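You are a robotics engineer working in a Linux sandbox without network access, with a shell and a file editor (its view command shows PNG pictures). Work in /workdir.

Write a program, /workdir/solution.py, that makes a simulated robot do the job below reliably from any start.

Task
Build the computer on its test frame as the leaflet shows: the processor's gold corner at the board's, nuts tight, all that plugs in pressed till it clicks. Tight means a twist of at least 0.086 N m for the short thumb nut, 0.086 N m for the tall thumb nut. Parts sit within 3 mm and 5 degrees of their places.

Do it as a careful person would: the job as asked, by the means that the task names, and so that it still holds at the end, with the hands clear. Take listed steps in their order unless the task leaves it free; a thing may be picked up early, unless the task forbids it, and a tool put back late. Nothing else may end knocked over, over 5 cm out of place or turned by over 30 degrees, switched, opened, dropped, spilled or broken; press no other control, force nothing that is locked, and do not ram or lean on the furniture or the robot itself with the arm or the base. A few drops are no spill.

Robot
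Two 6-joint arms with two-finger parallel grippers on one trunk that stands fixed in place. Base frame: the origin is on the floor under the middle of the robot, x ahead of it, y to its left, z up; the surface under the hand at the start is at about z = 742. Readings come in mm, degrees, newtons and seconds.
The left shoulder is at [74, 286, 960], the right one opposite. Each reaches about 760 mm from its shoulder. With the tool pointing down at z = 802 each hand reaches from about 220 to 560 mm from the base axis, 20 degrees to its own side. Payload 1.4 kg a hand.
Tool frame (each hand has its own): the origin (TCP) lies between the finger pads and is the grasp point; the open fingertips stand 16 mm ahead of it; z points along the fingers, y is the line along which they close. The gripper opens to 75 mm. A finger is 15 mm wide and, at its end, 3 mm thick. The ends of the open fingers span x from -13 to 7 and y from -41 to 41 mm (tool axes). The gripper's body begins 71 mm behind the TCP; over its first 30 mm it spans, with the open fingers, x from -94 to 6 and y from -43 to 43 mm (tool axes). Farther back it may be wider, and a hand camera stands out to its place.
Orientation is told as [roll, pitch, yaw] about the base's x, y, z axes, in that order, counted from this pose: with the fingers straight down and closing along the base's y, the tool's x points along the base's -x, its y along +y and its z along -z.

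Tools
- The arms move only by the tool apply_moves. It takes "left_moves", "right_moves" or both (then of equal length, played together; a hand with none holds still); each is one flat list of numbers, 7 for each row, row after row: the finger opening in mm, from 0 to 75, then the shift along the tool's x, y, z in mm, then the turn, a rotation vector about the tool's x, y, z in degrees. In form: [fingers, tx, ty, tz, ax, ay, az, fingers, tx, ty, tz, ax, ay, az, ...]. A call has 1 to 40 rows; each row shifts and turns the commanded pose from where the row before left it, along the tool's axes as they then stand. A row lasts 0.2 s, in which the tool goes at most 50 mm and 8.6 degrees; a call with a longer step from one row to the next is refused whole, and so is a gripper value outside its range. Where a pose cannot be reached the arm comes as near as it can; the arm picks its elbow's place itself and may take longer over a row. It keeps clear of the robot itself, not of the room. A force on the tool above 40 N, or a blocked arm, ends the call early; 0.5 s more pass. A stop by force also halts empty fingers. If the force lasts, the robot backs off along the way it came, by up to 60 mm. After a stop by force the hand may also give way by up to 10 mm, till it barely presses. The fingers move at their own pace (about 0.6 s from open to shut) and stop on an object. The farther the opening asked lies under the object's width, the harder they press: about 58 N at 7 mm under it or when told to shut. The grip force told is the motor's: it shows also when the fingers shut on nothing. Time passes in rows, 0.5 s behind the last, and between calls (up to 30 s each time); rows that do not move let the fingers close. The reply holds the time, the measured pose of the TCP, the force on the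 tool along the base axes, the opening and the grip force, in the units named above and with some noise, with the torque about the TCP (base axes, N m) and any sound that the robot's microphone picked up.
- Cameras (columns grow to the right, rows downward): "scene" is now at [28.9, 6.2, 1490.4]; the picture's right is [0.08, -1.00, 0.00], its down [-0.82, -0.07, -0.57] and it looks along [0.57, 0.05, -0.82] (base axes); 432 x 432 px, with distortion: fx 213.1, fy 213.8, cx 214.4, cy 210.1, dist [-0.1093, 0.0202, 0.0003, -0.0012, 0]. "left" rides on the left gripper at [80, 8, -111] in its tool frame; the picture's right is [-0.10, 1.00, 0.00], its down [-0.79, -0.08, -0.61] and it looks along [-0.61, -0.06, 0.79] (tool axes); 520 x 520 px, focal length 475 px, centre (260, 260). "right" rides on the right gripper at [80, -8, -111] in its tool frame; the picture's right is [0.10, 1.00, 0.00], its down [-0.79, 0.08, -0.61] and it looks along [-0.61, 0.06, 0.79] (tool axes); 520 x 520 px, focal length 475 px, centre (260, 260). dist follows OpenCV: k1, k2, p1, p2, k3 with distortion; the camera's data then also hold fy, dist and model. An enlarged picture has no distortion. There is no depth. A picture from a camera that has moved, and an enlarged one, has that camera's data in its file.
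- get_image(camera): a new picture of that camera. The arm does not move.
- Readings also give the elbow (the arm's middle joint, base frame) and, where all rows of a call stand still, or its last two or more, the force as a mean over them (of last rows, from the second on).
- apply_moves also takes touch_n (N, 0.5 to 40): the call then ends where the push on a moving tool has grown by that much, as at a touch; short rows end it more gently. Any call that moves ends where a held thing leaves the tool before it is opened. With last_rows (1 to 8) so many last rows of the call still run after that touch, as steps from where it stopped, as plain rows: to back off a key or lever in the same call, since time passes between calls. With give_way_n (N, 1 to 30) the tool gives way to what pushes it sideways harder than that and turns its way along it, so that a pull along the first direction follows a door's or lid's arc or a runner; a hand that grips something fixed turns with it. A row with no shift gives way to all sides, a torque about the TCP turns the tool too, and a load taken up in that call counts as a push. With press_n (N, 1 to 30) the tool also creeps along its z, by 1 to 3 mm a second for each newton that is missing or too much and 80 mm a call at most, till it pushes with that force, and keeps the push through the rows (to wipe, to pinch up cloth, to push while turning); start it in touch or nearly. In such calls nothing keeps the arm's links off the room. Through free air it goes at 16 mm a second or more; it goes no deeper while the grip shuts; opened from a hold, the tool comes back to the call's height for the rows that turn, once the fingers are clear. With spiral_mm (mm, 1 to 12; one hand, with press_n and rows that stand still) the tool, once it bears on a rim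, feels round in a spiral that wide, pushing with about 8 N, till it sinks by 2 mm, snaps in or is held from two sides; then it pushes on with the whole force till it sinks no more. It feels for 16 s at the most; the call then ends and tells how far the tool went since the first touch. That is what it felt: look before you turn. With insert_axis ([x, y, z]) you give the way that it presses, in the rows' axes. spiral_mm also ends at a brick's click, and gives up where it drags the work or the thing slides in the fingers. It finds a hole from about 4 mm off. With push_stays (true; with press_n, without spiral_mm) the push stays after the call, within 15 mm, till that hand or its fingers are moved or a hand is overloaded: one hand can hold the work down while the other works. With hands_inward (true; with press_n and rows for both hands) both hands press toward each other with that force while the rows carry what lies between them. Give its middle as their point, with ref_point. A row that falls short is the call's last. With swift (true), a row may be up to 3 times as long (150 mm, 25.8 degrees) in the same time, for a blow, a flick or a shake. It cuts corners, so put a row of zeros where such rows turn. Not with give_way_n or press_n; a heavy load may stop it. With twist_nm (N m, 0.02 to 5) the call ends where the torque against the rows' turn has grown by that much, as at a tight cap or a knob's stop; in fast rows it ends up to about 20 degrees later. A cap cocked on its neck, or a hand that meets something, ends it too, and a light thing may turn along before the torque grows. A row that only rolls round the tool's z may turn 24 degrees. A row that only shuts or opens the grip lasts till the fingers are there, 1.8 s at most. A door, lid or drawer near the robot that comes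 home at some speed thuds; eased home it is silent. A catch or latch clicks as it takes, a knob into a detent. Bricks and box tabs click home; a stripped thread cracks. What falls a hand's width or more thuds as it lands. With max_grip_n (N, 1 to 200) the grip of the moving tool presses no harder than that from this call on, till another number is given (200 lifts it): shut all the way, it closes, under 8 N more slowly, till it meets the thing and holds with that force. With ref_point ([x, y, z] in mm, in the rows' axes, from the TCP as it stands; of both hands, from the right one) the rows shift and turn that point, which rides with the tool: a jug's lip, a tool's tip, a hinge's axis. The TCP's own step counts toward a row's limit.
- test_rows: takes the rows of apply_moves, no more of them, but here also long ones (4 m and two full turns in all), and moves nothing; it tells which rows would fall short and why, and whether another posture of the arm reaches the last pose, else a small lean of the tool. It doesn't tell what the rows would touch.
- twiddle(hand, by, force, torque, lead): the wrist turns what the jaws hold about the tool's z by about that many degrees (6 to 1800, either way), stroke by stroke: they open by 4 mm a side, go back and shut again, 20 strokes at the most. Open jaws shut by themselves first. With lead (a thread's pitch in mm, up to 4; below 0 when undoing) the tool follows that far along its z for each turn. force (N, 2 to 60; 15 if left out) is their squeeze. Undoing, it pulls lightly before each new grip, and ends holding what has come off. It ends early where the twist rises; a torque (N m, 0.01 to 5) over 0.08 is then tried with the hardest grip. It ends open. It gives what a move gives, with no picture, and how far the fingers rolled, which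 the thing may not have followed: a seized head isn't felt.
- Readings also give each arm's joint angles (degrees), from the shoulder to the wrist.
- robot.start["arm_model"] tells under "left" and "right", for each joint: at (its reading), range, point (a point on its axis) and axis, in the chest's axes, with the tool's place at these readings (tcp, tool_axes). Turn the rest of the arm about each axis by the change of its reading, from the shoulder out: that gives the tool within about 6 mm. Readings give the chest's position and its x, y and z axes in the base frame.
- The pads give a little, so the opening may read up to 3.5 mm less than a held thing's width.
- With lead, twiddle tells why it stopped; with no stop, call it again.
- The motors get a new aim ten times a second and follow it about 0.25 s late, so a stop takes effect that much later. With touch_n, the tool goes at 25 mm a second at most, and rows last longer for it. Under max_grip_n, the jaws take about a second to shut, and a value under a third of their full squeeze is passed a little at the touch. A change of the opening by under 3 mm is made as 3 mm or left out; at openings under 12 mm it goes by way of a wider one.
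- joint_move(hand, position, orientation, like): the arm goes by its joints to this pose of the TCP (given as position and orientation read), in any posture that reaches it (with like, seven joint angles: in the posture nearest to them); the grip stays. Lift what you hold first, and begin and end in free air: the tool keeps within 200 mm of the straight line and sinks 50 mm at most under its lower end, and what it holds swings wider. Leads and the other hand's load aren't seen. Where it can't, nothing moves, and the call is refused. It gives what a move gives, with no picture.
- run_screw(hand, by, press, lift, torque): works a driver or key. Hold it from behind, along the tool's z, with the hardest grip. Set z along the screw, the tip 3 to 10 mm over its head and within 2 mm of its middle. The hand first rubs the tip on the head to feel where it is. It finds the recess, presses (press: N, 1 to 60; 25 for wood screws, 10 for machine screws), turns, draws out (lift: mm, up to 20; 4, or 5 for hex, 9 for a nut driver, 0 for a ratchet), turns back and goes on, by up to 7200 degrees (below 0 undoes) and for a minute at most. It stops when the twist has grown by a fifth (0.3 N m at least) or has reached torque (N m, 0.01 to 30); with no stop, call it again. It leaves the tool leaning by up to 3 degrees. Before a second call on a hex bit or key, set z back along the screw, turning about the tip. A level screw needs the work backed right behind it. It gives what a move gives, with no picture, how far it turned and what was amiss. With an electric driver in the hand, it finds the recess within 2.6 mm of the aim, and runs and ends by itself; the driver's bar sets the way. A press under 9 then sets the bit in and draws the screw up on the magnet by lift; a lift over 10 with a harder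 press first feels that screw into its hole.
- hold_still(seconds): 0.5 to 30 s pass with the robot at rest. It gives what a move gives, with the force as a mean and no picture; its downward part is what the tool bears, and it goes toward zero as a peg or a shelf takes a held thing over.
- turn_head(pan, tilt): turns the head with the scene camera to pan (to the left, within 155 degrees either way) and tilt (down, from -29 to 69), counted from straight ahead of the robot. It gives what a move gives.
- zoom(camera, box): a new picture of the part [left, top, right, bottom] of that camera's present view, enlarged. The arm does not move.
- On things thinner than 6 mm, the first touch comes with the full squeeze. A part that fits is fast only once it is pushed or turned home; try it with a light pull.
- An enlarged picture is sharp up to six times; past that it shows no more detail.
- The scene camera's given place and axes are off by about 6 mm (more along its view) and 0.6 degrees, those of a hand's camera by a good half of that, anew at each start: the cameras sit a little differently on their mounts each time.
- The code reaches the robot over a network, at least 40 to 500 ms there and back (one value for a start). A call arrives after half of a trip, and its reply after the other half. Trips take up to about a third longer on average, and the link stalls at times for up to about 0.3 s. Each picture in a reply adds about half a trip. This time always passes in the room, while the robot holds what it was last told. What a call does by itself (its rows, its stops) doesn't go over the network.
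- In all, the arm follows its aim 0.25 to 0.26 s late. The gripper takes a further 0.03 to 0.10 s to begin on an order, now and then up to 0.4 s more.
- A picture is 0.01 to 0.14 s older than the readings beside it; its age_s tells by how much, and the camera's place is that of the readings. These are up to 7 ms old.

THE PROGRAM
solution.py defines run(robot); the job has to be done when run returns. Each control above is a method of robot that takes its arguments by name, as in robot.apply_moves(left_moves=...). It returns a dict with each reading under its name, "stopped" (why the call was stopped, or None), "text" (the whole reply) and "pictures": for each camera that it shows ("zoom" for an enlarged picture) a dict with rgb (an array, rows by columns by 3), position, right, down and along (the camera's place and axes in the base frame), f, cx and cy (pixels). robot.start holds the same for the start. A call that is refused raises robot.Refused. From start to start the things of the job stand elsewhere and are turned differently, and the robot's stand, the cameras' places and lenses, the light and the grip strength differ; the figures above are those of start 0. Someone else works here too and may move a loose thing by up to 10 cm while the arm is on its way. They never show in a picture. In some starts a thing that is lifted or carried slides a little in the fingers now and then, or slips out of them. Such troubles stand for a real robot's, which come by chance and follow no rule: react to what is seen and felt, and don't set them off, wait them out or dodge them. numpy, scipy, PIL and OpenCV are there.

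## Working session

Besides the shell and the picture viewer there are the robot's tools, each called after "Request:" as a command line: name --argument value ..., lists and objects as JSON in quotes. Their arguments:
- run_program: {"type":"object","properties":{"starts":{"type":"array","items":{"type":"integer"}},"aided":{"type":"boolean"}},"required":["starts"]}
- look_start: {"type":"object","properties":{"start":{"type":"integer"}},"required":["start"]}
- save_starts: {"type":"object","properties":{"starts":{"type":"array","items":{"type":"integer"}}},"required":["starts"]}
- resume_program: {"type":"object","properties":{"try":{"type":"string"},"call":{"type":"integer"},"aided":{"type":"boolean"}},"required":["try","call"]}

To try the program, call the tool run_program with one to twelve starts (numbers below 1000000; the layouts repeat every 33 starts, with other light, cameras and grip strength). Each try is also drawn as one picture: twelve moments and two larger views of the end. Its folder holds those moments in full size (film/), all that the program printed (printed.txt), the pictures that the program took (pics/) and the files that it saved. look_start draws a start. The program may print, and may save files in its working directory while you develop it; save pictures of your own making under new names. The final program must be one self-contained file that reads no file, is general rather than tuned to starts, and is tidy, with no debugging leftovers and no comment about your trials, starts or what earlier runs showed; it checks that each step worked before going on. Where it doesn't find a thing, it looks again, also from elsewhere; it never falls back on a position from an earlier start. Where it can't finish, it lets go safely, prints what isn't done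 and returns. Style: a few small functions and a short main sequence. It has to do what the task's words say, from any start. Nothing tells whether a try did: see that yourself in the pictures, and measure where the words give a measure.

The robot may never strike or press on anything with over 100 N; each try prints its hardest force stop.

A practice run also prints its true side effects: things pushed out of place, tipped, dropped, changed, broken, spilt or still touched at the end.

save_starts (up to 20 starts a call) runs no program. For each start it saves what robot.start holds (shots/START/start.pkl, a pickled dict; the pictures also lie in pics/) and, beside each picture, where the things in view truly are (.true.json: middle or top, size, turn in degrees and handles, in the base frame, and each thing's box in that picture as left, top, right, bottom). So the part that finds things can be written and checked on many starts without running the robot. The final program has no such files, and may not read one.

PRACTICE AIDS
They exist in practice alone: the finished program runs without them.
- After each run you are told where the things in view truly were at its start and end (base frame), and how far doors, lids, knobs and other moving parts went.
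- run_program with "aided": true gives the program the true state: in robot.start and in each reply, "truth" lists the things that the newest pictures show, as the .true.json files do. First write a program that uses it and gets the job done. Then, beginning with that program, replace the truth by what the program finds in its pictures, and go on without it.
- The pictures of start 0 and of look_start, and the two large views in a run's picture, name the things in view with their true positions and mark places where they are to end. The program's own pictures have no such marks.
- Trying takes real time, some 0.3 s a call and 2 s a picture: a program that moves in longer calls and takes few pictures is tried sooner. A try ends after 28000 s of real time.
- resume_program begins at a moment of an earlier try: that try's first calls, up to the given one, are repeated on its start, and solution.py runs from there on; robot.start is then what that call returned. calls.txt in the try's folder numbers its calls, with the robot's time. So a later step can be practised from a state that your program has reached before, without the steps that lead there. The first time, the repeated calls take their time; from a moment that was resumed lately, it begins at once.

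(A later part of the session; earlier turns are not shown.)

```bash
cd /workdir && cat src/55_search.py src/60_arm.py
```

```text
# ---------------------------------------------------------------- searching for things whose place is not known

def mosaic(pictures, camera):
    """One view made of enlarged pictures of one camera."""
    views = [View(picture, camera) for picture in pictures]
    corners = np.concatenate([([(0, 0), view.size - 1] - view.centre) / view.f for view in views]) * views[0].f
    low, high = corners.min(0), corners.max(0)
    grid = np.stack(np.meshgrid(*map(np.arange, low, high)), -1) / views[0].f
    rgb = np.zeros((*grid.shape[:2], 3), np.uint8)
    for view, picture in zip(views, pictures):
        pixels = view.centre + view.f * grid
        rgb[view.shows(pixels, 0)] = read_at(picture['rgb'], pixels)[view.shows(pixels, 0)]
    return View({**pictures[0], 'rgb': rgb, 'cx': -low[0] - PIXEL, 'cy': -low[1] - PIXEL}, camera)


def find_mat(view):
    """The pose of the mat's front left corner."""
    points = np.stack(np.meshgrid(np.arange(100, 800, 2.), np.arange(-800, 800, 2.), TABLE_TOP, indexing='ij'), -1)[:, :, 0]
    red, green, blue = np.moveaxis(read_at(view.rgb, view.project(points)[0]), 2, 0)
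    mask = (blue > 1.35 * red + 5) & (green > 1.2 * red)
    mask = cv2.morphologyEx(np.uint8(mask & (blue > .6 * np.median(blue[mask]))), cv2.MORPH_OPEN, np.ones((2, 2)))
    first, last = points[mask.sum(1) > 45, 0, 0][[0, -1]]
    filled = mask[abs(points[:, 0, 0] - first - MAT_DEPTH / 2) < MAT_DEPTH / 2].sum(0) > 12
    right = np.convolve(2. * filled - 1 + filled, np.ones(MAT_WIDTH // 2), 'valid').argmax()
    return shift(first if first > CHEST_FRONT + 30 else min(first, last - MAT_DEPTH - 39), points[0, right, 1] + MAT_WIDTH, TABLE_TOP)


class Looks:
    """A shape as points on its surface, with their normals, weights and colours, and points on its edges."""

    def __init__(self, solids, folds=1):
        random, faces, seams = np.random.default_rng(0), [], []
        for solid in solids:
            hull = ConvexHull(solid.points)
            corners, ends = solid.points[hull.simplices], solid.points[solid.edges]
            area = np.cumsum(norm(np.cross(corners[:, 1] - corners[:, 0], corners[:, 2] - corners[:, 0]), axis=1) / 2)
            count = int(area[-1] ** .5 * min(2.5, 8 / len(solids) + .3)) + 1
            face = np.searchsorted(area, (np.arange(count) + .5) / count * area[-1])
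            points = (random.dirichlet(np.ones(3), count)[..., None] * corners[face]).sum(1)
            faces.append(np.c_[points, hull.equations[face, :3], np.tile([area[-1] / count, *solid.colour], (count, 1))])
            seams.append(np.c_[ends[:, 0], ends[:, 1] - ends[:, 0], solid.faces[:, 0], solid.faces[:, 1]])
        faces, seams = np.concatenate(faces), np.concatenate(seams)
        faces = random.permutation(faces[distance_to(solids, faces[:, :3] + .03 * faces[:, 3:6]) > 0])
        length = np.cumsum(norm(seams[:, 3:6], axis=1))
        seams = seams[np.searchsorted(length, np.linspace(0, length[-1], 400, endpoint=False))]
        seams[:, :3] += seams[:, 3:6] * (np.arange(400)[:, None] * .618 % 1)
        self.seams = np.float32(random.permutation(seams[distance_to(solids, seams[:, :3] + .05 * (seams[:, 6:9] + seams[:, 9:])) > 0])[:240])
        self.colours, self.which = np.unique(faces[:, 7:], axis=0, return_inverse=True)
        weights = faces[:, 6] / np.bincount(self.which, faces[:, 6])[self.which] ** .6
        self.points, self.normals = np.float32(faces[:, :3]), np.float32(faces[:, 3:6] * weights[:, None])
        self.solids, self.folds, self.size = solids, folds, norm(np.ptp(self.points, axis=0))
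        self.middle = np.r_[0, 0, self.points[:, 2].mean()] if folds > 1 else self.points.mean(0)


class Evidence:
    """Tells how much better than the known scene a shape in some pose explains the colours and the edges in a view."""

    def __init__(self, view, scene):
        self.view, self.scene, self.maps = view, scene, {}
        pixels = np.stack(np.meshgrid(*(np.arange(0., n, 2) for n in view.size)), -1)
        self.depth, owner, colour = (v.reshape(*pixels.shape[:2], *v.shape[1:]) for v in cast(view, scene, pixels.reshape(-1, 2)))
        seen, self.mm = view.rgb[::2, ::2], view.f / np.median(self.depth[owner >= 0]) / 2
        light = (colour.sum(2) > 300) & (colour[..., 2] > 150) & (seen.sum(2) > 0)
        self.seen = seen * np.clip(np.median(colour[light].sum(1) / seen[light].sum(1)), .7, 1.7) if light.sum() > 99 else seen
        points = view.pose[:3, 3] + view.rays(pixels) * self.depth[..., None]
        shade = Heights([body for body in scene if body[0] not in (PALM, *FINGERS)]).at(points, 6) > points[..., 2] + 3
        match = np.maximum(colour_match(self.seen, colour), shade * colour_match(self.seen, colour * .35))
        self.explained = np.where(seen.sum(2) == 0, 1, np.where(owner < 0, .5, match))
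        known = cv2.morphologyEx(np.float32(colour), cv2.MORPH_GRADIENT, np.ones((3, 3))).max(2) > 15
        self.edges = orientation_field(view, 1.)[::2, ::2] * np.float32(1 - .8 * known)[..., None]
        stripes = (norm(cv2.GaussianBlur(self.edges, (0, 0), max(2 * self.mm, 3)), axis=2) / .35) ** 4
        self.edges, self.explained = self.edges / (1 + stripes[..., None]), self.explained / (1 + stripes)
        self.seen += (cv2.GaussianBlur(self.seen, (0, 0), 1.2 * self.mm) - self.seen) * (stripes / (1 + stripes))[..., None]

    def colours(self, looks):
        """For each colour of a shape, how well it suits each pixel: in itself and against the known scene, taken together."""
        if looks not in self.maps:
            self.maps[looks] = np.float32([colour_match(self.seen, colour * .9) - .7 * self.explained for colour in looks.colours])
        return self.maps[looks]

    def cells(self, local):
        """For points in the camera's axes, their cells in the maps and whether they are in sight."""
        u, v = ((self.view.centre[k] + self.view.f * local[k] / np.maximum(local[2], 1)) / 2 + .5 for k in (0, 1))
        inside = (u >= 0) & (v >= 0) & (u < self.depth.shape[1]) & (v < self.depth.shape[0])
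        cells = np.int32(v * inside) * self.depth.shape[1] + np.int32(u * inside)
        return cells, inside & (local[2] < self.depth.ravel()[cells] + 4)

    def suggests(self, looks, points):
        """How much unexplained colour of the shape, and how many unexplained edges, there are round each point."""
        cells, seen = self.cells(apply(inv(self.view.pose), points + 8 * Z).T)
        odd = (self.colours(looks).max(0) - .3 * self.explained).clip(0) + norm(self.edges, axis=2)
        return seen * cv2.blur(odd, (int(looks.size / 3 * self.mm) + 1,) * 2).ravel()[cells]

    def score(self, looks, poses, blur, share=1.):
        """For each pose, sums for the colours and for the edges, blurred by so many mm, and their weights."""
        poses = np.float32(inv(self.view.pose) @ poses)
        turns, places = poses[:, :3, :3].transpose(1, 0, 2), poses[:, :3, 3].T[..., None]
        eyes, count, seams = -(turns * places).sum(0), int(len(looks.points) * share), looks.seams[:int(len(looks.seams) * share)]

        def facing(points, normals):
            return eyes @ normals.T - (points * normals).sum(1)

        cells, seen = self.cells(turns @ looks.points[:count].T + places)
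        weight = facing(looks.points[:count], looks.normals[:count]).clip(0) / norm(eyes, axis=1, keepdims=True)
        gain = self.colours(looks).reshape(len(looks.colours), -1)[looks.which[:count], cells]
        sums = [(gain * weight * seen).sum(1), (weight * (.4 + .6 * seen)).sum(1)]
        if blur not in self.maps:
            width = max(blur * self.mm, .5)
            self.maps[blur] = cv2.GaussianBlur(self.edges, (0, 0), width).reshape(-1, 2).T * np.float32(np.hypot(1, width))
        (x, y, z), (dx, dy, dz) = local, _ = turns @ seams[:, :3].T + places, turns @ seams[:, 3:6].T
        (cells, seen), a, b = self.cells(local), y * dz - z * dy, z * dx - x * dz
        first, second = facing(seams[:, :3], seams[:, 6:9]) > 0, facing(seams[:, :3], seams[:, 9:]) > 0
        weight = (first != second) + np.float32(.5) * (first & ((seams[:, 6:9] * seams[:, 9:]).sum(1) < .7) & second)
        gain = ((self.maps[blur][0][cells] * (a * a - b * b) + self.maps[blur][1][cells] * 2 * a * b) / (a * a + b * b + 1e-3)).clip(-.3, .7)
        return np.array(sums + [(gain * weight * seen).sum(1), (weight * (.4 + .6 * seen)).sum(1)])


def rate(evidence, looks, poses, blur, share=1.):
    """For each pose, how well the colours and how well the edges speak for it in all the views."""
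    sums = np.hstack([sum(e.score(looks, poses[k:k + 1000], blur, share) for e in evidence) for k in range(0, len(poses), 1000)])
    return sums[0] / (sums[1].mean() + 1e-6) + sums[2] / (sums[3] + 1e-6)


def jitter(random, poses, pivot, doubt):
    """The poses, each shifted and turned at random about a point of the shape."""
    steps, places = random.normal(size=(len(poses), 6)) * doubt, poses[:, :3, :3] @ pivot + poses[:, :3, 3]
    moved = poses.copy()
    moved[:, :3, :3] = Rotation.from_rotvec(steps[:, 3:], degrees=True).as_matrix() @ poses[:, :3, :3]
    moved[:, :3, 3] = places + steps[:, :3] - moved[:, :3, :3] @ pivot
    return moved


def distinct(poses, scores, looks, gap, count):
    """The best poses, no two of which are alike, and not all in one neighbourhood."""
    poses, scores, chosen = poses[np.argsort(-scores)[:3000]], -np.sort(-scores)[:3000], []
    marks = poses[:, :3, :3] @ (looks.middle + looks.size / 4 * np.r_[[Z, -Z]]).T + poses[:, :3, 3:]
    while len(chosen) < count and scores.max() > -np.inf:
        k = scores.argmax()
        chosen.append(poses[k])
        spin = abs(np.angle((poses[:, :3, 0] @ poses[k, :3, :2] @ [1, 1j]) ** looks.folds)) / looks.folds
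        away = norm(marks - marks[k], axis=1).max(1)
        scores = np.where(np.maximum(away, spin * looks.size / 3) > gap, scores - 2 / count * (away < 2 * looks.size), -np.inf)
    return np.array(chosen)


def seek(evidence, looks, poses, doubt, unlikely, known=(), tries=6):
    """Improves the best of many poses by trial, then fits them and the known ones to the edges. Gives the best merit and its pose.

    unlikely gives a penalty for each of some poses."""
    random, found = np.random.default_rng(0), []
    for level, (fine, count) in enumerate(((1, 150), (.6, 60), (.35, 25), (.2, tries))):
        scores = rate(evidence, looks, poses, fine * looks.size / 30, 1 if level else .35) - unlikely(poses)
        best = distinct(poses, scores, looks, looks.size / 12 + doubt[0] * (count == tries), count)
        poses = np.r_[best, jitter(random, np.repeat(best, 3000 // count, 0), looks.middle, fine * np.array(doubt))]
    for pose in [*known, *best]:
        spread, supports, sums = np.diag(np.square(doubt)) / 4, [], 0
        for e in evidence:
            pivot = apply(pose, looks.middle)
            motion, information, support = locate(e.view, [(looks.solids, pose)], e.scene, pivot, spread)
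            pose, spread = about(pivot, motion) @ pose, inv(information) + np.diag([2] * 3 + [.1] * 3)
            supports, sums = supports + list(support), sums + e.score(looks, pose[None], looks.size / 100)[:, 0]
        merit = (sums[::2] / np.maximum(sums[1::2], 1e-6)).sum() - unlikely(pose[None])[0]
        found.append((merit * sum(supports) / (len(supports) + 5), pose))
    return max(found, key=lambda f: f[0])


def favour(view, scene, solids, pose, other):
    """How much better the colours in a view suit a shape in the other pose, at each pixel where the two poses differ."""
    corners = view.project(apply(pose, np.concatenate([solid.box for solid in solids])))[0].clip(0, view.size - 1)
    pixels = np.stack(np.meshgrid(*np.linspace(corners.min(0), corners.max(0), 40).T), -1)
    (_, owner, first), (_, _, second) = (cast(view, [(solids, p), *scene], pixels.reshape(-1, 2)) for p in (pose, other))
    seen, differ = read_at(view.rgb, pixels).reshape(-1, 3), (owner == 0) & (norm(first - second, axis=1) > 80)
    return list((colour_match(seen, second) - colour_match(seen, first))[differ])


def grid(x0, x1, y0, y1, step, z=0.):
    return np.stack(np.meshgrid(np.arange(x0, x1, step), np.arange(y0, y1, step), z), -1).reshape(-1, 3)


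# ---------------------------------------------------------------- moving the arms

class Trouble(Exception):
    """A step did not go as planned."""


class Arm(Hand):
    """A hand that can be moved. Its aim, the commanded joints, has to lead the joints by a bias, by their drag and for its load."""

    def __init__(self, bench, side):
        super().__init__(bench.world, side)
        self.bench, self.load, self.opening, self.checks, self.misses, self.adrift = bench, None, 75., 0, 0, False
        self.read(bench.robot.start)
        self.aim, self.bias, self.drag, self.vague = self.joints, np.zeros(6), np.zeros(6), 9.

    def read(self, reply):
        reading = shift(*reply[self.side + '_position'])
        reading[:3, :3] = Rotation.from_euler('xyz', reply[self.side + '_orientation'], degrees=True).as_matrix() * [-1, 1, -1]
        self.take(reading)
        self.gap, self.force = reply[self.side + '_finger_gap'], np.array(reply[self.side + '_contact_force'])

    def other(self):
        return next(arm for arm in self.bench.arms if arm is not self)

    def tip(self):
        return apply(self.pose(), TIP * Z)

    def dots(self):
        """Points on the gripper and on its load."""
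        if not self.load:
            return np.concatenate(hand_dots(self.opening))
        return np.concatenate([*hand_dots(self.gap), apply(self.load.local, self.load.kind.dots)])

    def steps(self, aims, pace=1.):
        """The aims with enough between them that each is one row from the one before."""
        found, last = [], self.aim
        for aim in np.clip(aims, RANGES[:, 0] + 1, RANGES[:, 1] - 1):
            step = jacobian(self.side, last) @ (aim - last) / pace
            count = int(max(norm(step[:3]) / 40, norm(step[3:]) / 8.1, abs(aim - last).max() / 12 / pace)) + 1
            found += list(np.linspace(last, aim, count + 1)[1:])
            last = aim
        return found

    def rows(self, aims):
        poses = chain(self.side, np.array([self.aim, *aims]))[0]
        return [round(float(v), 4) for step in inv(poses[:-1]) @ poses[1:] for v in (self.opening, *step[:3, 3], *turn_of(step))]

    def follow(self, aims, expected=None, **options):
        return self.bench.play({self: self.steps(aims, 2.5 if options.get('swift') else 1)}, expected, **options)

    def grip(self, opening, force=200):
        self.opening = opening
        self.follow([self.aim], max_grip_n=force)

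    def release(self):
        self.load = None
        self.grip(self.opening or opening_for(self.gap + 1))

    def line(self, *poses):
        """The joints along the straight ways from pose to pose."""
        found = [self.pose()]
        for pose in poses:
            start, step = found[-1], step_to(found[-1], pose)
            count = int(max(norm(step[:3]) / 15, norm(step[3:]) / 5)) + 1
            found += [about(start[:3, 3], step * (k + 1) / count) @ start for k in range(count)]
        return self.joints_at(np.array(found[1:]))

    def holding(self, joints):
        """The aim that holds the arm, with its load, at these joints."""
        if not self.load:
            return joints + self.bias
        middle = apply(chain(self.side, joints)[0] @ self.load.local, self.load.kind.middle)
        return joints + self.bias + lead(self.side, joints, self.load.kind.weight * Z, middle)

    def led(self, way):
        """The aims that bring the joints along a way."""
        aims = []
        for last, joints in zip([self.joints, *way], way):
            self.drag = np.where(abs(joints - last) > .03, DRAG * np.sign(joints - last), self.drag)
            aims.append(self.holding(joints) + self.drag)
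        return aims

    def move(self, way, first=(), **options):
        """Leads the joints along a way, after some first aims, and learns the bias from where they stop."""
        start = self.place()
        self.follow([*first, *self.led(way)], **options)
        self.vague += .25 + (norm(self.place() - start) / 70) ** 2
        self.vague /= self.vague + 1
        self.bias = (self.bias + self.vague * (self.aim - self.drag - self.holding(self.joints))).clip(-9, 9)

    def glide(self, *poses):
        self.move(self.line(*poses))

    def reach(self, pose, within, times=3):
        """Glides to a pose, again if the fingertips are not within so many mm of their place."""
        for _ in range(times):
            if norm(apply(pose, TIP * Z) - self.tip()) > within:
                self.glide(pose)

    def land(self, poses, force, point):
        """Glides through the poses and at the last presses straight down with a force, at a point."""
        aims = self.led(self.line(*poses))
        self.follow(aims + [aims[-1] + lead(self.side, self.joints, -share * force * Z, point) for share in (0, .5, 1)])

    def push(self, pose, force, point):
        """Pushes with a force at a point, as if the hand were to stay in this pose. Tells whether the arm could."""
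        aim = self.holding(self.joints_at(pose)) + lead(self.side, self.joints, force, point)
        reply = self.follow(np.linspace(self.aim, aim, 5)[1:], 'out of reach|stopped')
        return not reply['stopped'] and 'out of reach' not in reply['text']

    def lift(self, height):
        """Goes straight up, also with a new load, and there sets the robot's commanded pose anew if it may be off."""
        out = way_out(apply(self.pose(), self.dots()))
        if out[0, 3] > 2:
            self.move(self.line(shift(z=10) @ self.pose(), shift(z=10) @ out @ self.pose()), expected='out of reach')
        goal = shift(z=height) @ self.pose()
        for _ in range(4):
            self.vague += 9
            self.move(self.line(goal), expected='out of reach')
            if self.place()[2] > goal[2, 3] - max(8, height / 4):
                break
        else:
            raise Trouble(f'the {self.side} hand is caught')
        if self.adrift:
            aim, pose, self.adrift = self.joints, chain(self.side, self.joints)[0], False
            angles = Rotation.from_matrix(pose[:3, :3] * [-1, 1, -1]).as_euler('xyz', degrees=True)
            self.bench.call('joint_move', hand=self.side, position=pose[:3, 3].tolist(), orientation=angles.tolist(),
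                            like=np.insert(aim, 2, 0).tolist())
            self.aim, self.bias = aim, self.bias + aim - self.holding(self.joints)

    def route(self, pose):
        """The joints on a way up, over everything and down to a pose."""
        goal, heights = self.joints_at(pose), self.bench.heights(self.load, *self.bench.arms)
        poses = np.array([self.pose_at(q) for q in np.linspace(self.joints, goal, int(abs(goal - self.joints).max() / 3) + 3)])
        height = poses[:, 2, 3] + np.maximum(20 - heights.headroom(poses, self.dots(), 18), 0)
        poses[:, 2, 3] = np.minimum(np.maximum.accumulate(height), np.maximum.accumulate(height[::-1])[::-1])
        over = self.joints_at(poses)
        over = np.r_[over[:1], over[:-1:2], over[-1:], over[-1:]]
        down = [shift(z=z) @ pose for z in np.arange(0, max(poses[-1, 2, 3] - pose[2, 3], 1), 25)[::-1]]
        return np.clip(np.r_[self.line(poses[0]), over, self.joints_at(np.array(down))], RANGES[:, 0] + 3, RANGES[:, 1] - 3)

    def travel(self, pose):
        self.vague += 2
        self.move(self.route(pose))
        if self.load:
            self.load.loosen((.5, .1, .5, .3, 1, .3), self.pose(), self.place())

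    def park(self):
        pose = shift(150, 520 * SIDE[self.side], 1000) @ turn(z=40 * SIDE[self.side]) @ OVER
        if norm(pose[:3, 3] - self.place()) > 40:
            self.travel(pose)
```

```bash
cd /workdir && cat src/65_bench.py src/70_find.py
```

```text
# ---------------------------------------------------------------- the bench: the robot and all that it knows

class Part(Thing):
    """One part of the computer. It has no shape in the world while it is not known where it is."""

    def __init__(self, world, kind):
        super().__init__(world, kind.name, None)
        self.kind, self.stray, self.fitted = kind, True, False

    def holder(self):
        return self.parent if isinstance(self.parent, Hand) else None

    def put(self, parent, local, doubt, stray=False):
        self.settle(parent, local, doubt)
        self.solids, self.stray = self.kind.solids, stray

    def unsettle(self):
        super().unsettle()
        if not self.holder() and self.kind is not BOARD:
            self.loosen((2, 2, 1.5, 4, 4, 4))

    def middle(self):
        return apply(self.pose(), self.kind.middle)

    def turn_round(self, views, margin):
        """Corrects the part's pose if its colours show that it is the other way round. Tells whether they do."""
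        scene, pose = self.world.bodies([self]), self.pose()
        for twin in self.kind.twins:
            votes = sum((favour(view, scene, self.solids, pose, pose @ twin) for view in views), [])
            note('  twin', len(votes), sum(votes) / (len(votes) + 20))
            if sum(votes) / (len(votes) + 20) > margin:
                self.local, margin = inv(self.base()) @ pose @ twin, sum(votes) / (len(votes) + 20)
        return not np.allclose(pose, self.pose())

    def level(self):
        """Turns a round part that lies about its own axis, so that its y is level."""
        up = self.pose()[2, :3]
        if len(self.kind.turns) > 4 and abs(up[2]) < .9:
            self.local = self.local @ turn(z=np.degrees(np.arctan2(up[1], up[0])))


class Bench:
    def __init__(self, robot):
        self.robot, self.world, self.clicks, self.attempt = robot, World(), 0, 0
        self.arms = [Arm(self, side) for side in SIDE]
        self.head, self.table, self.frame, *self.trays = (
            Thing(self.world, name, None) for name in ('head', 'table', 'frame', 'left tray', 'right tray'))
        self.chest, self.parts = Thing(self.world, 'chest', CHEST), []
        for tray, homes in zip(self.trays, (LEFT_HOMES, RIGHT_HOMES)):
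            for kind, home in homes:
                self.parts.append(Part(self.world, kind))
                self.parts[-1].settle(tray, home, (1, 1, .3, .1, .1, .5) if kind in (BOARD, PROCESSOR) else (.7, 1, .4, .7, 2.5, 1))
                self.parts[-1].stray = False
        self.parts += [Part(self.world, kind) for kind in STRAYS]
        self.board = self.parts[0]
        self.lenses = {name: {**picture, 'size': len(picture['rgb'])} for name, picture in robot.start['pictures'].items()}

    def call(self, name, **arguments):
        reply = getattr(self.robot, name)(**arguments)
        for arm in self.arms if 'left_position' in reply else ():
            arm.read(reply)
        words = re.findall(r'\w+', reply.get('text', ''))
        self.clicks += ('snap' in words) - ('pop' in words)
        return reply

    def play(self, aims, expected=None, **options):
        """Leads one arm or both through their aims. Raises Trouble if the robot stops early or falls short, unless that is expected."""
        count = max(map(len, aims.values()))
        aims = {arm: list(way) + [way[-1]] * (count - len(way)) for arm, way in aims.items()}
        for first in range(0, count, 40):
            rows = {arm.side + '_moves': arm.rows(way[first:first + 40]) for arm, way in aims.items()}
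            reply = self.call('apply_moves', **rows, **options)
            short = re.search(r'out of reach.*?row (\d+)', reply['text'])
            for arm, way in aims.items():
                arm.aim = way[first:first + (int(short[1]) if short else 40)][-1]
                arm.adrift |= bool(short or reply['stopped'])
                if reply['stopped']:
                    arm.aim, arm.bias, arm.vague = arm.joints, np.zeros(6), 9.
                    arm.adrift = 'now the measured one' not in reply['text']
            self.check_loads()
            if short or reply['stopped']:
                if expected and re.search(expected, reply['text']):
                    break
                raise Trouble(reply['stopped'] or 'a pose was out of reach')
        return reply

    def check_loads(self):
        """Raises Trouble if a part has slipped out of a hand, and then takes it to lie right below."""
        for arm in self.arms:
            if arm.load and arm.gap < .8:
                part, arm.load = arm.load, None
                fall = self.heights(part, self.chest, *self.arms).headroom(part.pose()[None], part.kind.feet, -2)[0]
                part.put(None, shift(z=-fall) @ part.pose(), (3,) * 6, stray=True)
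                raise Trouble(f'the {part.name} has slipped out of the hand')

    def heights(self, *without):
        return Heights(self.world.bodies(without))

    def face_table(self):
        self.call('turn_head', pan=0, tilt=60)
        self.head.settle(None, self.picture().told, (5, 5, 8, .6, .6, .6))

    def picture(self, arm=None, points=None):
        """A view of a hand's camera (the head's if none), enlarged round these points if there are any."""
        name, camera = (arm.side, arm.camera) if arm else ('scene', self.head)
        if points is None:
            view = View(self.call('get_image', camera=name)['pictures'][name], camera)
        else:
            view = View(self.call('zoom', camera=name, box=self.box_round(name, camera, points))['pictures']['zoom'], camera)
        if arm:
            arm.take(view.told @ inv(MOUNT[name]))
        view.pose = camera.pose()
        return view

    def pixels_of(self, name, camera, points):
        lens, local = self.lenses[name], apply(inv(camera.pose()), points)
        flat, (k1, k2, *_) = local[:, :2] / np.maximum(local[:, 2:], 1), lens.get('dist', (0, 0))
        square = (flat ** 2).sum(1, keepdims=True)
        return [lens['cx'], lens['cy']] + lens['f'] * flat * (1 + k1 * square + k2 * square ** 2), lens['size']

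    def box_round(self, name, camera, points):
        pixels, size = self.pixels_of(name, camera, points)
        pixels = pixels.clip(0, size)
        least = size / 2 * max(self.lenses[name]['f'] / norm(points.mean(0) - camera.place()) / 6.5, .18)
        half = min(max(np.ptp(pixels, axis=0).max() / 2 + size / 25, least), size / 2)
        centre = np.clip((pixels.min(0) + pixels.max(0)) / 2, half, size - half)
        return [float(v) for v in np.r_[centre - half, centre + half]]

    def look(self, arm):
        """Learns from the large things in a hand camera's view where the camera is, and where they are. Gives the view."""
        view, hands = self.picture(arm), [body for hand in self.arms for body in hand.bodies()]
        found = [self.world.observe(thing, view)[0] for thing in (self.frame, self.board, *self.trays) if thing.solids
                 and not isinstance(thing.parent, Arm) and len(outline(view, thing.bodies(), hands)[0]) > 150]
        arm.misses = 0 if any(found) else arm.misses + (False in found)
        if arm.misses == 2:
            raise Trouble(f'the {arm.side} hand has lost its bearings')
        if not arm.load and arm.gap > 14 and arm.checks < 6:
            arm.checks += any(self.world.observe(arm, view))
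        return view

    def examine(self, arms, part, parent=None, seat=None):
        """Fits a part to an enlarged picture from each arm, after the parent if that has a seat for it. Gives the views that show the part."""
        points = apply(part.pose(), part.kind.points)
        if parent:
            points = np.r_[points, apply(parent.pose() @ seat, grid(-25, 26, -25, 26, 50))]
        views = [self.picture(arm, points) for arm in arms]
        for arm, view in zip(arms, views):
            if parent and False in self.world.observe(parent, view, whole=self.frame, least=LEAST):
                arm.unsettle()
        return list(itertools.compress(views, self.world.observe(part, *views)))

    def overview(self):
        """A sharp view of the whole table from the head."""
        (low, high), pictures = np.sort(self.pixels_of('scene', self.head, grid(165, 790, -580, 600, 20, TABLE_TOP))[0], 0)[[0, -1]], []
        size = self.lenses['scene']['size']
        side = max(size / 6, (high[1] - low[1]) / 2 + 4)
        for left in np.linspace(low[0], high[0] - side, int((high[0] - low[0]) / (side - 8)) + 1).clip(0, size - side):
            for top in (low[1], high[1] - side):
                box = [float(v) for v in (left, top, left + side, top + side)]
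                pictures.append(self.call('zoom', camera='scene', box=box)['pictures']['zoom'])
        return mosaic(pictures, self.head)


# ---------------------------------------------------------------- finding the things

def survey(bench):
    """With the arms aside, finds the mat, the trays, the frame and every part whose place is not known."""
    for arm in bench.arms:
        arm.park()
    view = bench.overview()
    if not bench.table.solids:
        bench.table.solids, bench.table.local = TABLE, find_mat(view)
    x, y = bench.table.place()[:2]
    for thing, solids, turns, places in (
            (bench.trays[0], LEFT_TRAY, range(-110, -69, 4), grid(x + 130, x + 450, y - 280, y, 8, 748)),
            (bench.trays[1], RIGHT_TRAY, range(-110, -69, 4), grid(x + 80, x + 380, y - 760, y - 460, 8, 748)),
            (bench.frame, FRAME, range(0, 360, 6), grid(x + 80, x + 400, y - 580, y - 240, 12, 749.6))):
        if not (thing.solids and any(bench.world.observe(thing, view))):
            place_anew(bench, view, thing, solids, np.array([shift(*p) @ turn(z=a) for p in places for a in turns]))
    bench.table.local = find_mat(view)
    for least, part in itertools.product((.25, .12), bench.parts):
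        if not part.solids:
            spot(bench, part, [view], least=least)


def place_anew(bench, view, thing, solids, poses):
    """Searches a view for a tray or the frame, with the parts on it."""
    riders = [part for part in bench.parts if part.rides_on(thing)]
    whole = solids + sum((placed(inv(thing.pose()) @ part.pose(), part.kind.solids) for part in riders), [])
    merit, pose = seek([Evidence(view, bench.world.bodies([thing, *riders]))], Looks(whole), poses, (9, 9, 3, .2, .2, 3), lambda _: [0], tries=3)
    if merit < .05:
        raise Trouble(f'the {thing.name} is not in sight')
    for part in riders:
        part.solids = part.kind.solids
    thing.solids = solids
    thing.settle(None, shift(*view.on_level(view.project(pose[:3, 3])[0], poses[0, 2, 3])) @ turn(z=yaw_of(pose)), (4, 4, .3, .05, .05, 1))
    bench.world.observe(thing, view)


@functools.cache
def looks_of(kind):
    return Looks(kind.solids, len(kind.turns))


def scatter(kind, places, heights, leans):
    """Poses in which a part may have come to rest at these places, as on a level top or leaning by about one of the leans."""
    random, count = np.random.default_rng(0), len(places)
    lean = random.normal(size=(count, 3)) * random.choice(leans, (count, 1))
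    turns = Rotation.from_rotvec(lean, degrees=True) * Rotation.from_rotvec(random.uniform(0, 360, (count, 1)) * Z, degrees=True)
    poses = np.array([UP, *kind.rests, *kind.rests[1:2]])[random.integers(len(kind.rests[1:2] + kind.rests) + 1, size=count)]
    poses[:, :3, :3] = turns.as_matrix() @ poses[:, :3, :3]
    poses[:, :3, 3] = places - poses[:, :3, :3] @ kind.middle
    for half, margin in zip(np.array_split(poses, 2), (-4, 0)):
        half[:, 2, 3] -= heights.headroom(half, kind.feet, margin)
    return poses


def spot(bench, part, views, near=None, within=0, least=.12):
    """Searches the views for a part, on the whole table or near a point. Tells whether it is found."""
    kind, looks, (x, y, _) = part.kind, looks_of(part.kind), bench.table.place()
    evidence = [Evidence(view, bench.world.bodies([part])) for view in views]
    heights = bench.heights(part, bench.chest, *bench.arms)

    def unlikely(poses):
        sunk, afloat = (sign * heights.headroom(poses, kind.feet, 4 * sign) for sign in (-1, 1))
        level = (poses[:, 2, :3] @ kind.ups.T).max(1)
        beyond = (abs((poses @ np.r_[kind.middle, 1])[:, :2] - (x + MAT_DEPTH / 2, y - MAT_WIDTH / 2)) - (MAT_DEPTH / 2, MAT_WIDTH / 2)).max(1)
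        return ((np.maximum(sunk, afloat) - 2).clip(0) / 10) ** 2 + .12 * (1 - level.clip(0) ** 12) + (beyond - 14).clip(0) / 40

    places = grid(x - 10, x + MAT_DEPTH + 5, y - MAT_WIDTH, y + 18, 2) if near is None else near + grid(-within, within, -within, within, 2)
    places[:, 2] = heights.at(places, -4)
    places = places[places[:, 2] < TABLE_TOP + 30] if near is None else places
    odds = sum(e.suggests(looks, places + min(kind.size / 5, 25) * Z) for e in evidence) ** 2 + 1e-6
    places = np.random.default_rng(0).choice(places, 30000, p=odds / odds.sum())
    poses = scatter(kind, places, heights, (0, 0, 0, 10) if near is None else (0, 8, 20, 40))
    merit, pose = seek(evidence, looks, poses, (*[kind.size / 25 + 1] * 3, 9, 9, 9), unlikely, [part.pose()] * bool(part.solids))
    if merit > least:
        part.put(views[-1].camera, inv(views[-1].pose) @ pose, (1.5, 1.5, 1.5, 3, 3, 3), stray=True)
        part.hand_to(None)
    return merit > least
```

```bash
cd /workdir && cat src/75_plan.py
```

```text
# ---------------------------------------------------------------- choosing how to hold and carry a part

PAD = grid(-4.5, 5, -8.2, TIP, 1.5)[:, [0, 2, 1]]
Hold = collections.namedtuple('Hold', 'arm tool width')  # the tool's pose is in the part's axes
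Way = collections.namedtuple('Way', 'cost holds goal meeting', defaults=(None, None, None))


@functools.cache
def holds(kind):
    """The ways to hold a kind of part: the tool's poses in the part's axes, the widths there and how poor each hold is."""
    found = []
    for point, axis, width in kind.pinches:
        fingers = np.concatenate(hand_dots(width + 1.5)[:2] + (PALM_DOTS,))
        for angle, way, bite in itertools.product(range(0, 360, 5), (1, -1), (-1, 0, 1, 2, 4, 7, 11)):
            along = apply(turn(*axis * angle), np.roll(axis, 1))
            if (kind.ups @ along).min() > -.5 or axis is Z and len(kind.turns) > 4 and angle:
                continue
            pose = shift(*(point - (TIP - bite) * along))
            pose[:3, :3] = np.c_[np.cross(way * axis, along), way * axis, along]
            touch = apply(pose, PAD)[np.all([kind.within(apply(pose, PAD + s * (width / 2 - .8) * Y)) for s in (1, -1)], 0)]
            if len(touch) > 3 and not kind.within(apply(pose, fingers)).any():
                tight = any(kind.within(apply(pose, fingers + off)).any() for off in (4 * X, -4 * X, 2 * Z))
                found.append((pose, width, 10 / len(touch) + 100 / len(touch) ** 2 + abs(bite) / 40 + 2 * tight
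                              + norm((touch.mean(0) - kind.middle)[:2]) / 40))
    return tuple(map(np.array, zip(*found)))


def reach_cost(arm, poses, heights, gaps):
    """The cost of having the tool at each of these poses, and of lifting it from there."""
    cost = 3 * (1 + poses[:, 2, 2]) + np.maximum(*(strain(arm.joints_at(shift(z=z) @ poses)) for z in (0, 50)))
    for gap in gaps:
        cost[cost < 6] += heights.squeeze(poses[cost < 6], gap) / len(gaps)
    return np.where(cost < 6, cost, np.inf)


def fitting_cost(arm, kind, seat, poses, heights):
    """The cost of fitting a part with the tool in each of these poses: for a poor view of its foot and for a poor push."""
    cameras, foot = poses @ arm.camera.local, seat[:3, 3] + (kind.entry + 2) * Z
    sight = unit(foot - cameras[:, :3, 3])
    cost = (1.5 * heights.sight(foot[None], cameras[:, :3, 3])[1] + 1.5 * ((sight * cameras[:, :3, 2]).sum(1) < .9)
            + (.3 - norm(sight[:, :2], axis=1)).clip(0) * kind.middle[2] / 5)
    if not kind.clicks:
        return cost
    joints = arm.joints_at(poses)
    give = lead(arm.side, joints, -27 * Z, foot)
    aims = chain(arm.side, joints + give)[0]
    body = distance_to(CHEST, BODY_DOTS[::3] @ aims[:, :3, :3].transpose(0, 2, 1) + aims[:, None, :3, 3]).min(1)
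    return (cost + ((abs(give).max(1) - 10).clip(0) / 3) ** 2 + strain(joints + give).clip(max=4) + (8 - body).clip(0, 16) / 4
            + norm((poses @ np.r_[0, 0, TIP - 4, 1] - seat[:, 3])[:, :2], axis=1) / 30)


def options(arm, kind, tools, widths, pose, heights, seated=False):
    """For each hold, the cost of having the part in this pose with it, and the turn of the part that suits it best."""
    poses = pose @ kind.turns[:, None] @ tools
    askew = abs(poses[..., 2, 1])
    upright, cost = (poses[..., 2, 2] < -.5) & (askew < (.55 if len(kind.turns) > 4 else .75)), np.full(poses.shape[:2], np.inf)
    for width in np.unique(widths):
        chosen = upright & (widths == width)
        cost[chosen] = reach_cost(arm, poses[chosen], heights, (opening_for(width), width)) + 5 * askew[chosen]
    if seated and np.isfinite(cost).any():
        cost[np.isfinite(cost)] += fitting_cost(arm, kind, pose, poses[np.isfinite(cost)], heights)
    return cost.min(0), kind.turns[cost.argmin(0)]


def clearance(first, first_gap, second, second_gap, every=1):
    """For pairs of tool poses, how far the two grippers are from each other; less for their bodies than for their tips."""
    room = np.inf
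    for step, gap, other_gap in ((inv(first) @ second, second_gap, first_gap), (inv(second) @ first, first_gap, second_gap)):
        for points, spare in zip(hand_dots(gap), (0, 3, 10)):
            moved = np.float32(points[::every]) @ np.float32(step[:, :3, :3]).transpose(0, 2, 1) + np.float32(step[:, None, :3, 3])
            moved[..., 1] = abs(moved[..., 1])
            room = np.minimum(room, np.minimum(distance_to(PALM + WRIST, moved), distance_to(FINGER_BULK, moved - other_gap / 2 * Y)).min(1) - spare)
    return room


def meeting_for(giver, taker, kind, heights):
    """The cost and the part's pose for passing it from one hold to the other."""
    poses = np.tile(np.eye(4), (4000, 1, 1))
    poses[:, :3, :3] = Rotation.random(len(poses), 0).as_matrix()
    poses[:, :3, 3] = np.random.default_rng(0).uniform((340, -60, 880), (440, 60, 950), (len(poses), 3)) - poses[:, :3, :3] @ kind.middle
    cost = (1 - poses[:, 2, 2]) * norm(kind.middle) / 40
    for hold in (giver, taker):
        tools = poses @ hold.tool
        inward = -tools[:, 1, 2] * SIDE[hold.arm.side]
        cost += np.where(inward > .3, 1 - inward + tools[:, 2, 2].clip(0) * 2, np.inf)
        for back in (0, 100):
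            cost += strain(hold.arm.joints_at(tools @ shift(z=-back))) / 2
            free = np.flatnonzero(cost < 6)
            cost[free[heights.headroom(tools[free] @ shift(z=-back), BODY_DOTS, 18) < 25]] = np.inf
    cost += np.where(apart(*((hold.arm.shoulder, poses @ hold.tool) for hold in (giver, taker))) > 140, 0, np.inf)
    return (cost.min(), poses[cost.argmin()]) if cost.min() < 6 else (np.inf, None)


class Planner:
    """Finds the best way to bring one part to a pose: in one hand, from hand to hand, or by setting it down on the way.

    After trouble, its liking for the holds varies at random, and it tires of the hold that a hand may already have."""

    def __init__(self, bench, part, seat=None, without=None):
        self.bench, self.part, self.kind, self.heights, self.known = bench, part, part.kind, bench.heights(part, without, *bench.arms), {}
        self.start, self.seat, (self.tools, self.widths, self.poor) = part.pose(), seat, holds(part.kind)
        whim = np.random.default_rng(bench.attempt).normal(size=(3, 4)) * (1.5, 1.5, 1.5, .05)
        self.poor = self.poor + .5 * min(bench.attempt, 3) * (1 + np.sin((self.tools[:, :3] * whim).sum((1, 2))))
        if part.holder():
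            self.tools, self.widths = np.r_[self.tools, [inv(part.local) @ shift(z=-1.5)]], np.r_[self.widths, part.holder().gap + 1]
            self.poor = np.r_[self.poor, 0]

    def options(self, arm, pose):
        key, last = (arm, pose.tobytes()), np.arange(len(self.tools)) == len(holds(self.kind)[0])
        if pose is self.start and self.part.holder():
            return np.where(last & (arm is self.part.holder()), 0, np.inf), np.tile(UP, (len(last), 1, 1))
            cost, turns = options(arm, self.kind, self.tools, self.widths, pose, self.heights, pose is self.seat)
            self.known[key] = cost + self.poor / 2 + last * (pose is self.seat) * 12 * (self.bench.attempt % 2 == 0), turns

    def least(self, pose):
        """The least cost of having the part in this pose."""
        return min(self.options(arm, pose)[0].min() for arm in self.bench.arms)

    def direct(self, start, goal):
        ways = []
        for arm in self.bench.arms:
            (first, taken), (second, left) = self.options(arm, start), self.options(arm, goal)
            k = (first + second).argmin()
            ways.append(Way(first[k] + second[k], [Hold(arm, taken[k] @ self.tools[k], self.widths[k])], goal @ left[k] @ inv(taken[k])))
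        return min(ways, key=lambda way: way.cost)

    def passed(self, start, goal, giver, taker):
        tools, widths, poor, random = self.tools, self.widths, self.poor, np.random.default_rng(0)
        (first, taken), (second, left) = self.options(giver, start), self.options(taker, goal)
        if not np.isfinite(first.min() + second.min()):
            return Way(np.inf)
        a, b = (random.choice(len(tools), 60000, p=np.exp(-c) / np.exp(-c).sum()) for c in (first, second))
        turns = self.kind.turns[random.integers(len(self.kind.turns), size=len(a))]
        mine, yours = taken[a] @ tools[a], turns @ tools[b]
        roomy = ((mine[:, :3, 2] * yours[:, :3, 2]).sum(1) < .6) & (norm((mine - yours) @ (*WRIST_MIDDLE, 1), axis=1) > 145)
        cost = np.where(roomy & (roomy.cumsum() <= 3000), 2 + first[a] + second[b] + (poor[a] + poor[b]) / 2, np.inf)
        for count, every, spare in ((3000, 9, (0, 0)), (700, 3, (0, 11)), (200, 1, (0, 11)), (200, 1, (11, 0))):
            best = np.argsort(cost)[:count]
            best, before, cost = best[np.isfinite(cost[best])], cost, np.full(len(a), np.inf)
            for gaps in set(zip(widths[a[best]], widths[b[best]])):
                k = best[(widths[a[best]] == gaps[0]) & (widths[b[best]] == gaps[1])]
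                room = clearance(mine[k], gaps[0] + spare[0], yours[k], gaps[1] + spare[1], every)
                cost[k] = before[k] + np.where(room > 2, 1.5 / room.clip(2), np.inf)
        ways = [Way(np.inf)]
        for k in np.argsort(cost)[:min(30, np.isfinite(cost).sum())]:
            pair = Hold(giver, mine[k], widths[a[k]]), Hold(taker, yours[k], widths[b[k]])
            more, meeting = meeting_for(*pair, self.kind, self.heights)
            ways.append(Way(cost[k] + more / 2, pair, goal @ left[b[k]] @ inv(turns[k]), meeting))
            if sum(way.meeting is not None for way in ways) == 4:
                break
        return min(ways, key=lambda way: way.cost)

    def leg(self, start, goal, bound=np.inf):
        way = self.direct(start, goal)
        for giver, taker in itertools.permutations(self.bench.arms if self.kind.weight < 3 else (), 2):
            if self.options(giver, start)[0].min() + self.options(taker, goal)[0].min() + 4 < min(way.cost, bound):
                way = min(way, self.passed(start, goal, giver, taker), key=lambda way: way.cost)
        return way

    def rests(self, kept_free=()):
        """Poses on the mat or a tray in which the part could be set down, with room round it."""
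        kind, (x, y, _) = self.kind, self.bench.table.place()
        if kind is BOARD:
            yield from (self.bench.trays[0].pose() @ LEFT_HOMES[0][1] @ turn(z=angle) for angle in (0, 90, 180, 270))
        heights = Heights(self.bench.world.bodies([self.part, *self.bench.arms]) + [
            (block(-160, 160, -116, 116, 0, 9, BLACK), pose) for pose in (self.bench.frame.pose(), *kept_free)])
        places = grid(max(x + 35, 230), x + MAT_DEPTH, y - MAT_WIDTH + 35, y, 8)
        places[:, 2] = heights.at(places)
        places = places[(places[:, 2] - heights.at(places, -min(np.ptp(kind.points[:, :2]) / 2 + 8, 24)) < 1) & (places[:, 2] < TABLE_TOP + 9)]
        far = np.sort([norm((places - arm.shoulder)[:, :2], axis=1) for arm in self.bench.arms], 0)
        for rest in kind.rests:
            for angle in np.arange(0, 360 / len(kind.turns) if abs(rest[2, 2]) > .9 else 360, 45):
                points = apply(turn(z=angle) @ rest, kind.dots) * [1, 1, 0]
                points = points[np.unique(points // 10, axis=0, return_index=True)[1]]
                cost = (far[0] - 420).clip(0) / 60 + (far[1] - 520).clip(0) / 200 + (300 - places[:, 0]).clip(0) / 60
                for margin, over, price in ((10, 1, np.inf), (18, 8, 1), (35, 15, 1), (60, 30, 1)):
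                    cost += np.where(heights.at(places[:, None] + points, margin).max(1) > places[:, 2] + over, price, 0)
                for _ in range(4):
                    if np.isfinite(cost).any():
                        place = places[cost.argmin()]
                        cost[norm(places - place, axis=1) < 80] = np.inf
                        yield shift(*place) @ turn(z=angle) @ rest

    def to_seat(self, fair):
        """The way to the seat or, if that costs more than is fair, maybe to a resting place from which the seat is easily reached."""
        start, seat = self.start, self.seat
        best = self.leg(start, seat)
        if best.cost > fair and self.least(seat) + 5 < best.cost:
            for rest in sorted(self.rests(), key=lambda rest: sum(
                    min(self.direct(*ends).cost, 7 + self.least(rest)) for ends in ((start, rest), (rest, seat))))[:8]:
                first = self.leg(start, rest, best.cost - 4)
                cost = first.cost + 2 + (self.leg(rest, seat, best.cost - first.cost - 2).cost if first.cost + 4 < best.cost else np.inf)
                best = first._replace(cost=cost) if cost < best.cost else best
        return best

    def to_rest(self, kept_free=()):
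        """The way to a resting place."""
        rests = list(self.rests(kept_free))
        best = min((self.direct(self.start, rest) for rest in rests), key=lambda way: way.cost, default=Way(np.inf))
        for rest in rests:
            best = best if np.isfinite(best.cost) else self.leg(self.start, rest)
        if not np.isfinite(best.cost):
            raise Trouble(f'there is no place for the {self.part.name}')
        return best


def slides(bench, part, heights, random, count=2000, step=6):
    """Ways in which a fingertip may push a part through its middle or drag it by its top, as far as nothing is in the way.

    Gives for each where the fingertip starts, its move, whether it drags, the part's shift and turn, and a cost for where it ends."""
    def spatial(flat, z=0):
        return np.stack([flat.real, flat.imag, z + 0 * flat.real], -1)

    points = random.permutation(apply(part.pose(), part.kind.dots))[:120]
    middle, spokes = part.middle() @ [1, 1j, 0], (points - part.middle()) @ [1, 1j, 0]
    ways, drags = np.exp(2j * np.pi * random.random(count)), random.random(count) < .7
    behind = (Heights(part.bodies()).at(spatial(middle - np.arange(100)[:, None] * ways), 2) < TABLE_TOP).argmax(0)
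    grips = np.where(drags, .7 * random.choice(spokes, count), -(behind + random.uniform(4, 10, count)) * ways)
    angles, free, found = np.zeros(count), np.ones(count, bool), []
    sunk = (heights.at(points, -1) - points[:, 2] - 1).clip(0).sum()
    for length in range(step, 150, step):
        angles = angles + step * (ways * np.conj(grips * np.exp(1j * angles))).imag / (abs(grips) ** 2 + part.kind.size ** 2 / 10)
        shifts = length * ways + grips * (1 - np.exp(1j * angles))
        moved = spatial(middle + shifts[:, None] + spokes * np.exp(1j * angles)[:, None], points[:, 2])
        ground, ends = heights.at(moved, -1), spatial(middle + shifts)
        inside = apply(inv(bench.table.pose()), ends)[:, :2] / (MAT_DEPTH, -MAT_WIDTH)
        free &= ((ground - points[:, 2] - 1).clip(0).sum(1) < sunk + 3) & (abs(inside - .5) < np.maximum(.46, abs(inside[0] - .5))).all(1)
        far = np.min([norm((ends - arm.shoulder)[:, :2], axis=1) for arm in bench.arms], 0)
        cost = (sum(heights.at(moved, margin) > ground.min(1, keepdims=True) + 3 for margin in (5, 12, 25)).mean(1) * 2
                + (far - 430).clip(0) / 50 + (240 - ends[:, 0]).clip(0) / 30 + length / 150 + 12 / length)
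        found += [np.c_[spatial(middle + grips), spatial((length + 6 * ~drags) * ways), drags,
                        spatial(shifts), np.degrees(angles)[:, None] * Z, cost][free]]
    found = np.concatenate(found)
    return [np.split(row, [3, 6, 7, 13]) for row in found[np.argsort(found[:, -1] - random.gumbel(0, .4, len(found)))[:400]]]


def shove_for(bench, part):
    """The arm, the tool's pose, its move and the force with which shut fingertips best shove a part to where it can be taken, and that pose."""
    kind, planner, own, tips, found = part.kind, Planner(bench, part), Heights(part.bodies()), hand_dots(0)[0], []
    heights, pose, middle = planner.heights, part.pose(), part.middle()
    up = pose[:3, :3] @ kind.ups[(kind.ups @ pose[2, :3]).argmax()]
    level = about(middle, np.r_[0 * Z, unit(np.cross(up, Z)) * np.degrees(np.arccos(min(up[2], 1)))]) @ pose
    tools = np.array([turn(z=yaw) @ turn(x=sway) @ turn(y=pitch) @ OVER @ shift(z=-TIP)
                      for yaw in range(0, 360, 30) for sway in (-25, 0, 25) for pitch in (-45, -25, 0, 20)])
    for start, move, drags, step, cost in slides(bench, part, heights, np.random.default_rng(bench.attempt)):
        poses = shift(*start) @ tools
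        on_part = own.headroom(poses, tips, 0)
        on_rest = np.min([heights.headroom(shift(*share * move) @ poses, tips, 3) for share in np.linspace(0, 1, 16)], 0)
        poses[:, 2, 3] -= np.minimum(on_part, on_rest)
        bears = on_part < on_rest - .5 if drags else (on_part > on_rest) & (own.headroom(shift(*14 * unit(move)) @ poses, tips, 0) < -2)
        for arm in bench.arms if bears.any() else ():
            costs = np.max([reach_cost(arm, shift(*share * move + Z) @ poses[bears], heights, [0]) for share in (0, .5, 1)], 0)
            if np.isfinite(costs.min()):
                end = about(middle, step) @ level
                end = shift(z=-heights.headroom(end[None], kind.feet, -1)[0]) @ end
                total = cost[0] / 2 + costs.min() / 2 + min(planner.least(end), 8) + drags[0] * (1 + 5 * (1 - up[2]))
                found.append((total, arm, poses[bears][costs.argmin()], move, 5 if drags else 1, end))
                break
        if len(found) == 25:
            break
    if not found:
        raise Trouble(f'no way is free to take the {part.name}')
    note('shove', min(f[0] for f in found), len(found))
    return min(found, key=lambda f: f[0])[1:]


def swept(bench, part, moves):
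    """Whether the frame would touch a part if it were drawn by each of these moves."""
    points = apply(part.pose(), part.kind.dots[::5]) - moves[:, None, None] * np.linspace(.1, 1, 7)[:, None, None]
    return (abs(apply(inv(bench.frame.pose()), points)[..., :2]) < (162, 118)).all(-1).any((1, 2))


def best_move(bench):
    """How to draw the frame, past the trays, so that the hands reach its seats best."""
    frame, (front, _, _) = bench.frame.pose(), bench.table.place()
    seats = np.array([apply(frame @ BOARD_SEAT if on_board else frame, seat[:3, 3]) for _, on_board, seat in STEPS])
    kinds = [kind for kind, _, _ in STEPS]
    trays = Heights([body for tray in bench.trays for body in tray.bodies()])
    moves = np.r_[[0 * Z], grid(-260, 1, -120, 121, 6)]
    way = apply(frame, dots(FRAME[:1], 10)) + moves[:, None, None] * np.linspace(.2, 1, 5)[:, None, None]
    blocked = ((trays.at(way, 5) > TABLE_TOP).sum((1, 2))
               + 1.5 * sum(swept(bench, part, moves) for part in bench.parts if part.solids and not part.parent))
    moved = seats + moves[:, None]
    left, right = (norm((moved - arm.shoulder)[..., :2], axis=2) for arm in bench.arms)
    awkward = (np.minimum(left, right) - 440).clip(0) ** 2 + 3 * (275 - moved[..., 0]).clip(0) ** 2
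    heavy = (left[:, kinds.index(BOARD)] - 490).clip(0) ** 2 + (right[:, kinds.index(SUPPLY)] - 540).clip(0) ** 2
    cost = awkward @ [3 if kind in NUTS else 1 for kind in kinds] / 2000 + heavy / 100 + norm(moves, axis=1) / 200 + moves.any(1) * (3 + 5 * blocked)
    cost[1:][way[1:, -1, :, 0].min(1) < front + 3] = np.inf
    return moves[cost.argmin()]


def handles(bench, move):
    """A hold on the frame for each hand, on either side of the line along which it is to move."""
    (tools, widths, _), frame, costs = holds(TEST_FRAME), bench.frame.pose(), []
    heights = Heights(bench.world.bodies([bench.frame, *bench.arms]) + [(FRAME[:1], pose) for pose in (frame, shift(*move) @ frame)])
    for arm in bench.arms:
        aside = apply(frame, tools[:, :3, 3] + TIP * tools[:, :3, 2]) - frame[:3, 3]
        aside = aside @ unit(np.cross(move, Z)) * SIDE[arm.side]
        cost = sum(options(arm, TEST_FRAME, tools, widths, shift(*part * move) @ frame, heights)[0] for part in (0, 1)) + 100 / aside.clip(1)
        depth = tools[:, 2, 3] + TIP * tools[:, 2, 2]
        whim = np.random.default_rng(bench.attempt).random(len(tools)) * bench.attempt
        costs.append(cost + abs(depth - np.where(widths > 12, 12, 7)) / 4 + whim)
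    a, b = (np.ravel(k) for k in np.meshgrid(*(np.argsort(cost)[:60] for cost in costs)))
    cost = costs[0][a] + costs[1][b] + np.where(clearance(tools[a], 26, tools[b], 26, 5) > 12, 0, np.inf)
    cost += (190 - apart(*((arm.shoulder, shift(*move) @ frame @ tools[k]) for arm, k in zip(bench.arms, (a, b))))).clip(0) / 8
    if not np.isfinite(cost.min()):
        raise Trouble('the hands cannot take hold of the frame')
    return [Hold(arm, tools[k[cost.argmin()]], widths[k[cost.argmin()]]) for arm, k in zip(bench.arms, (a, b))]
```

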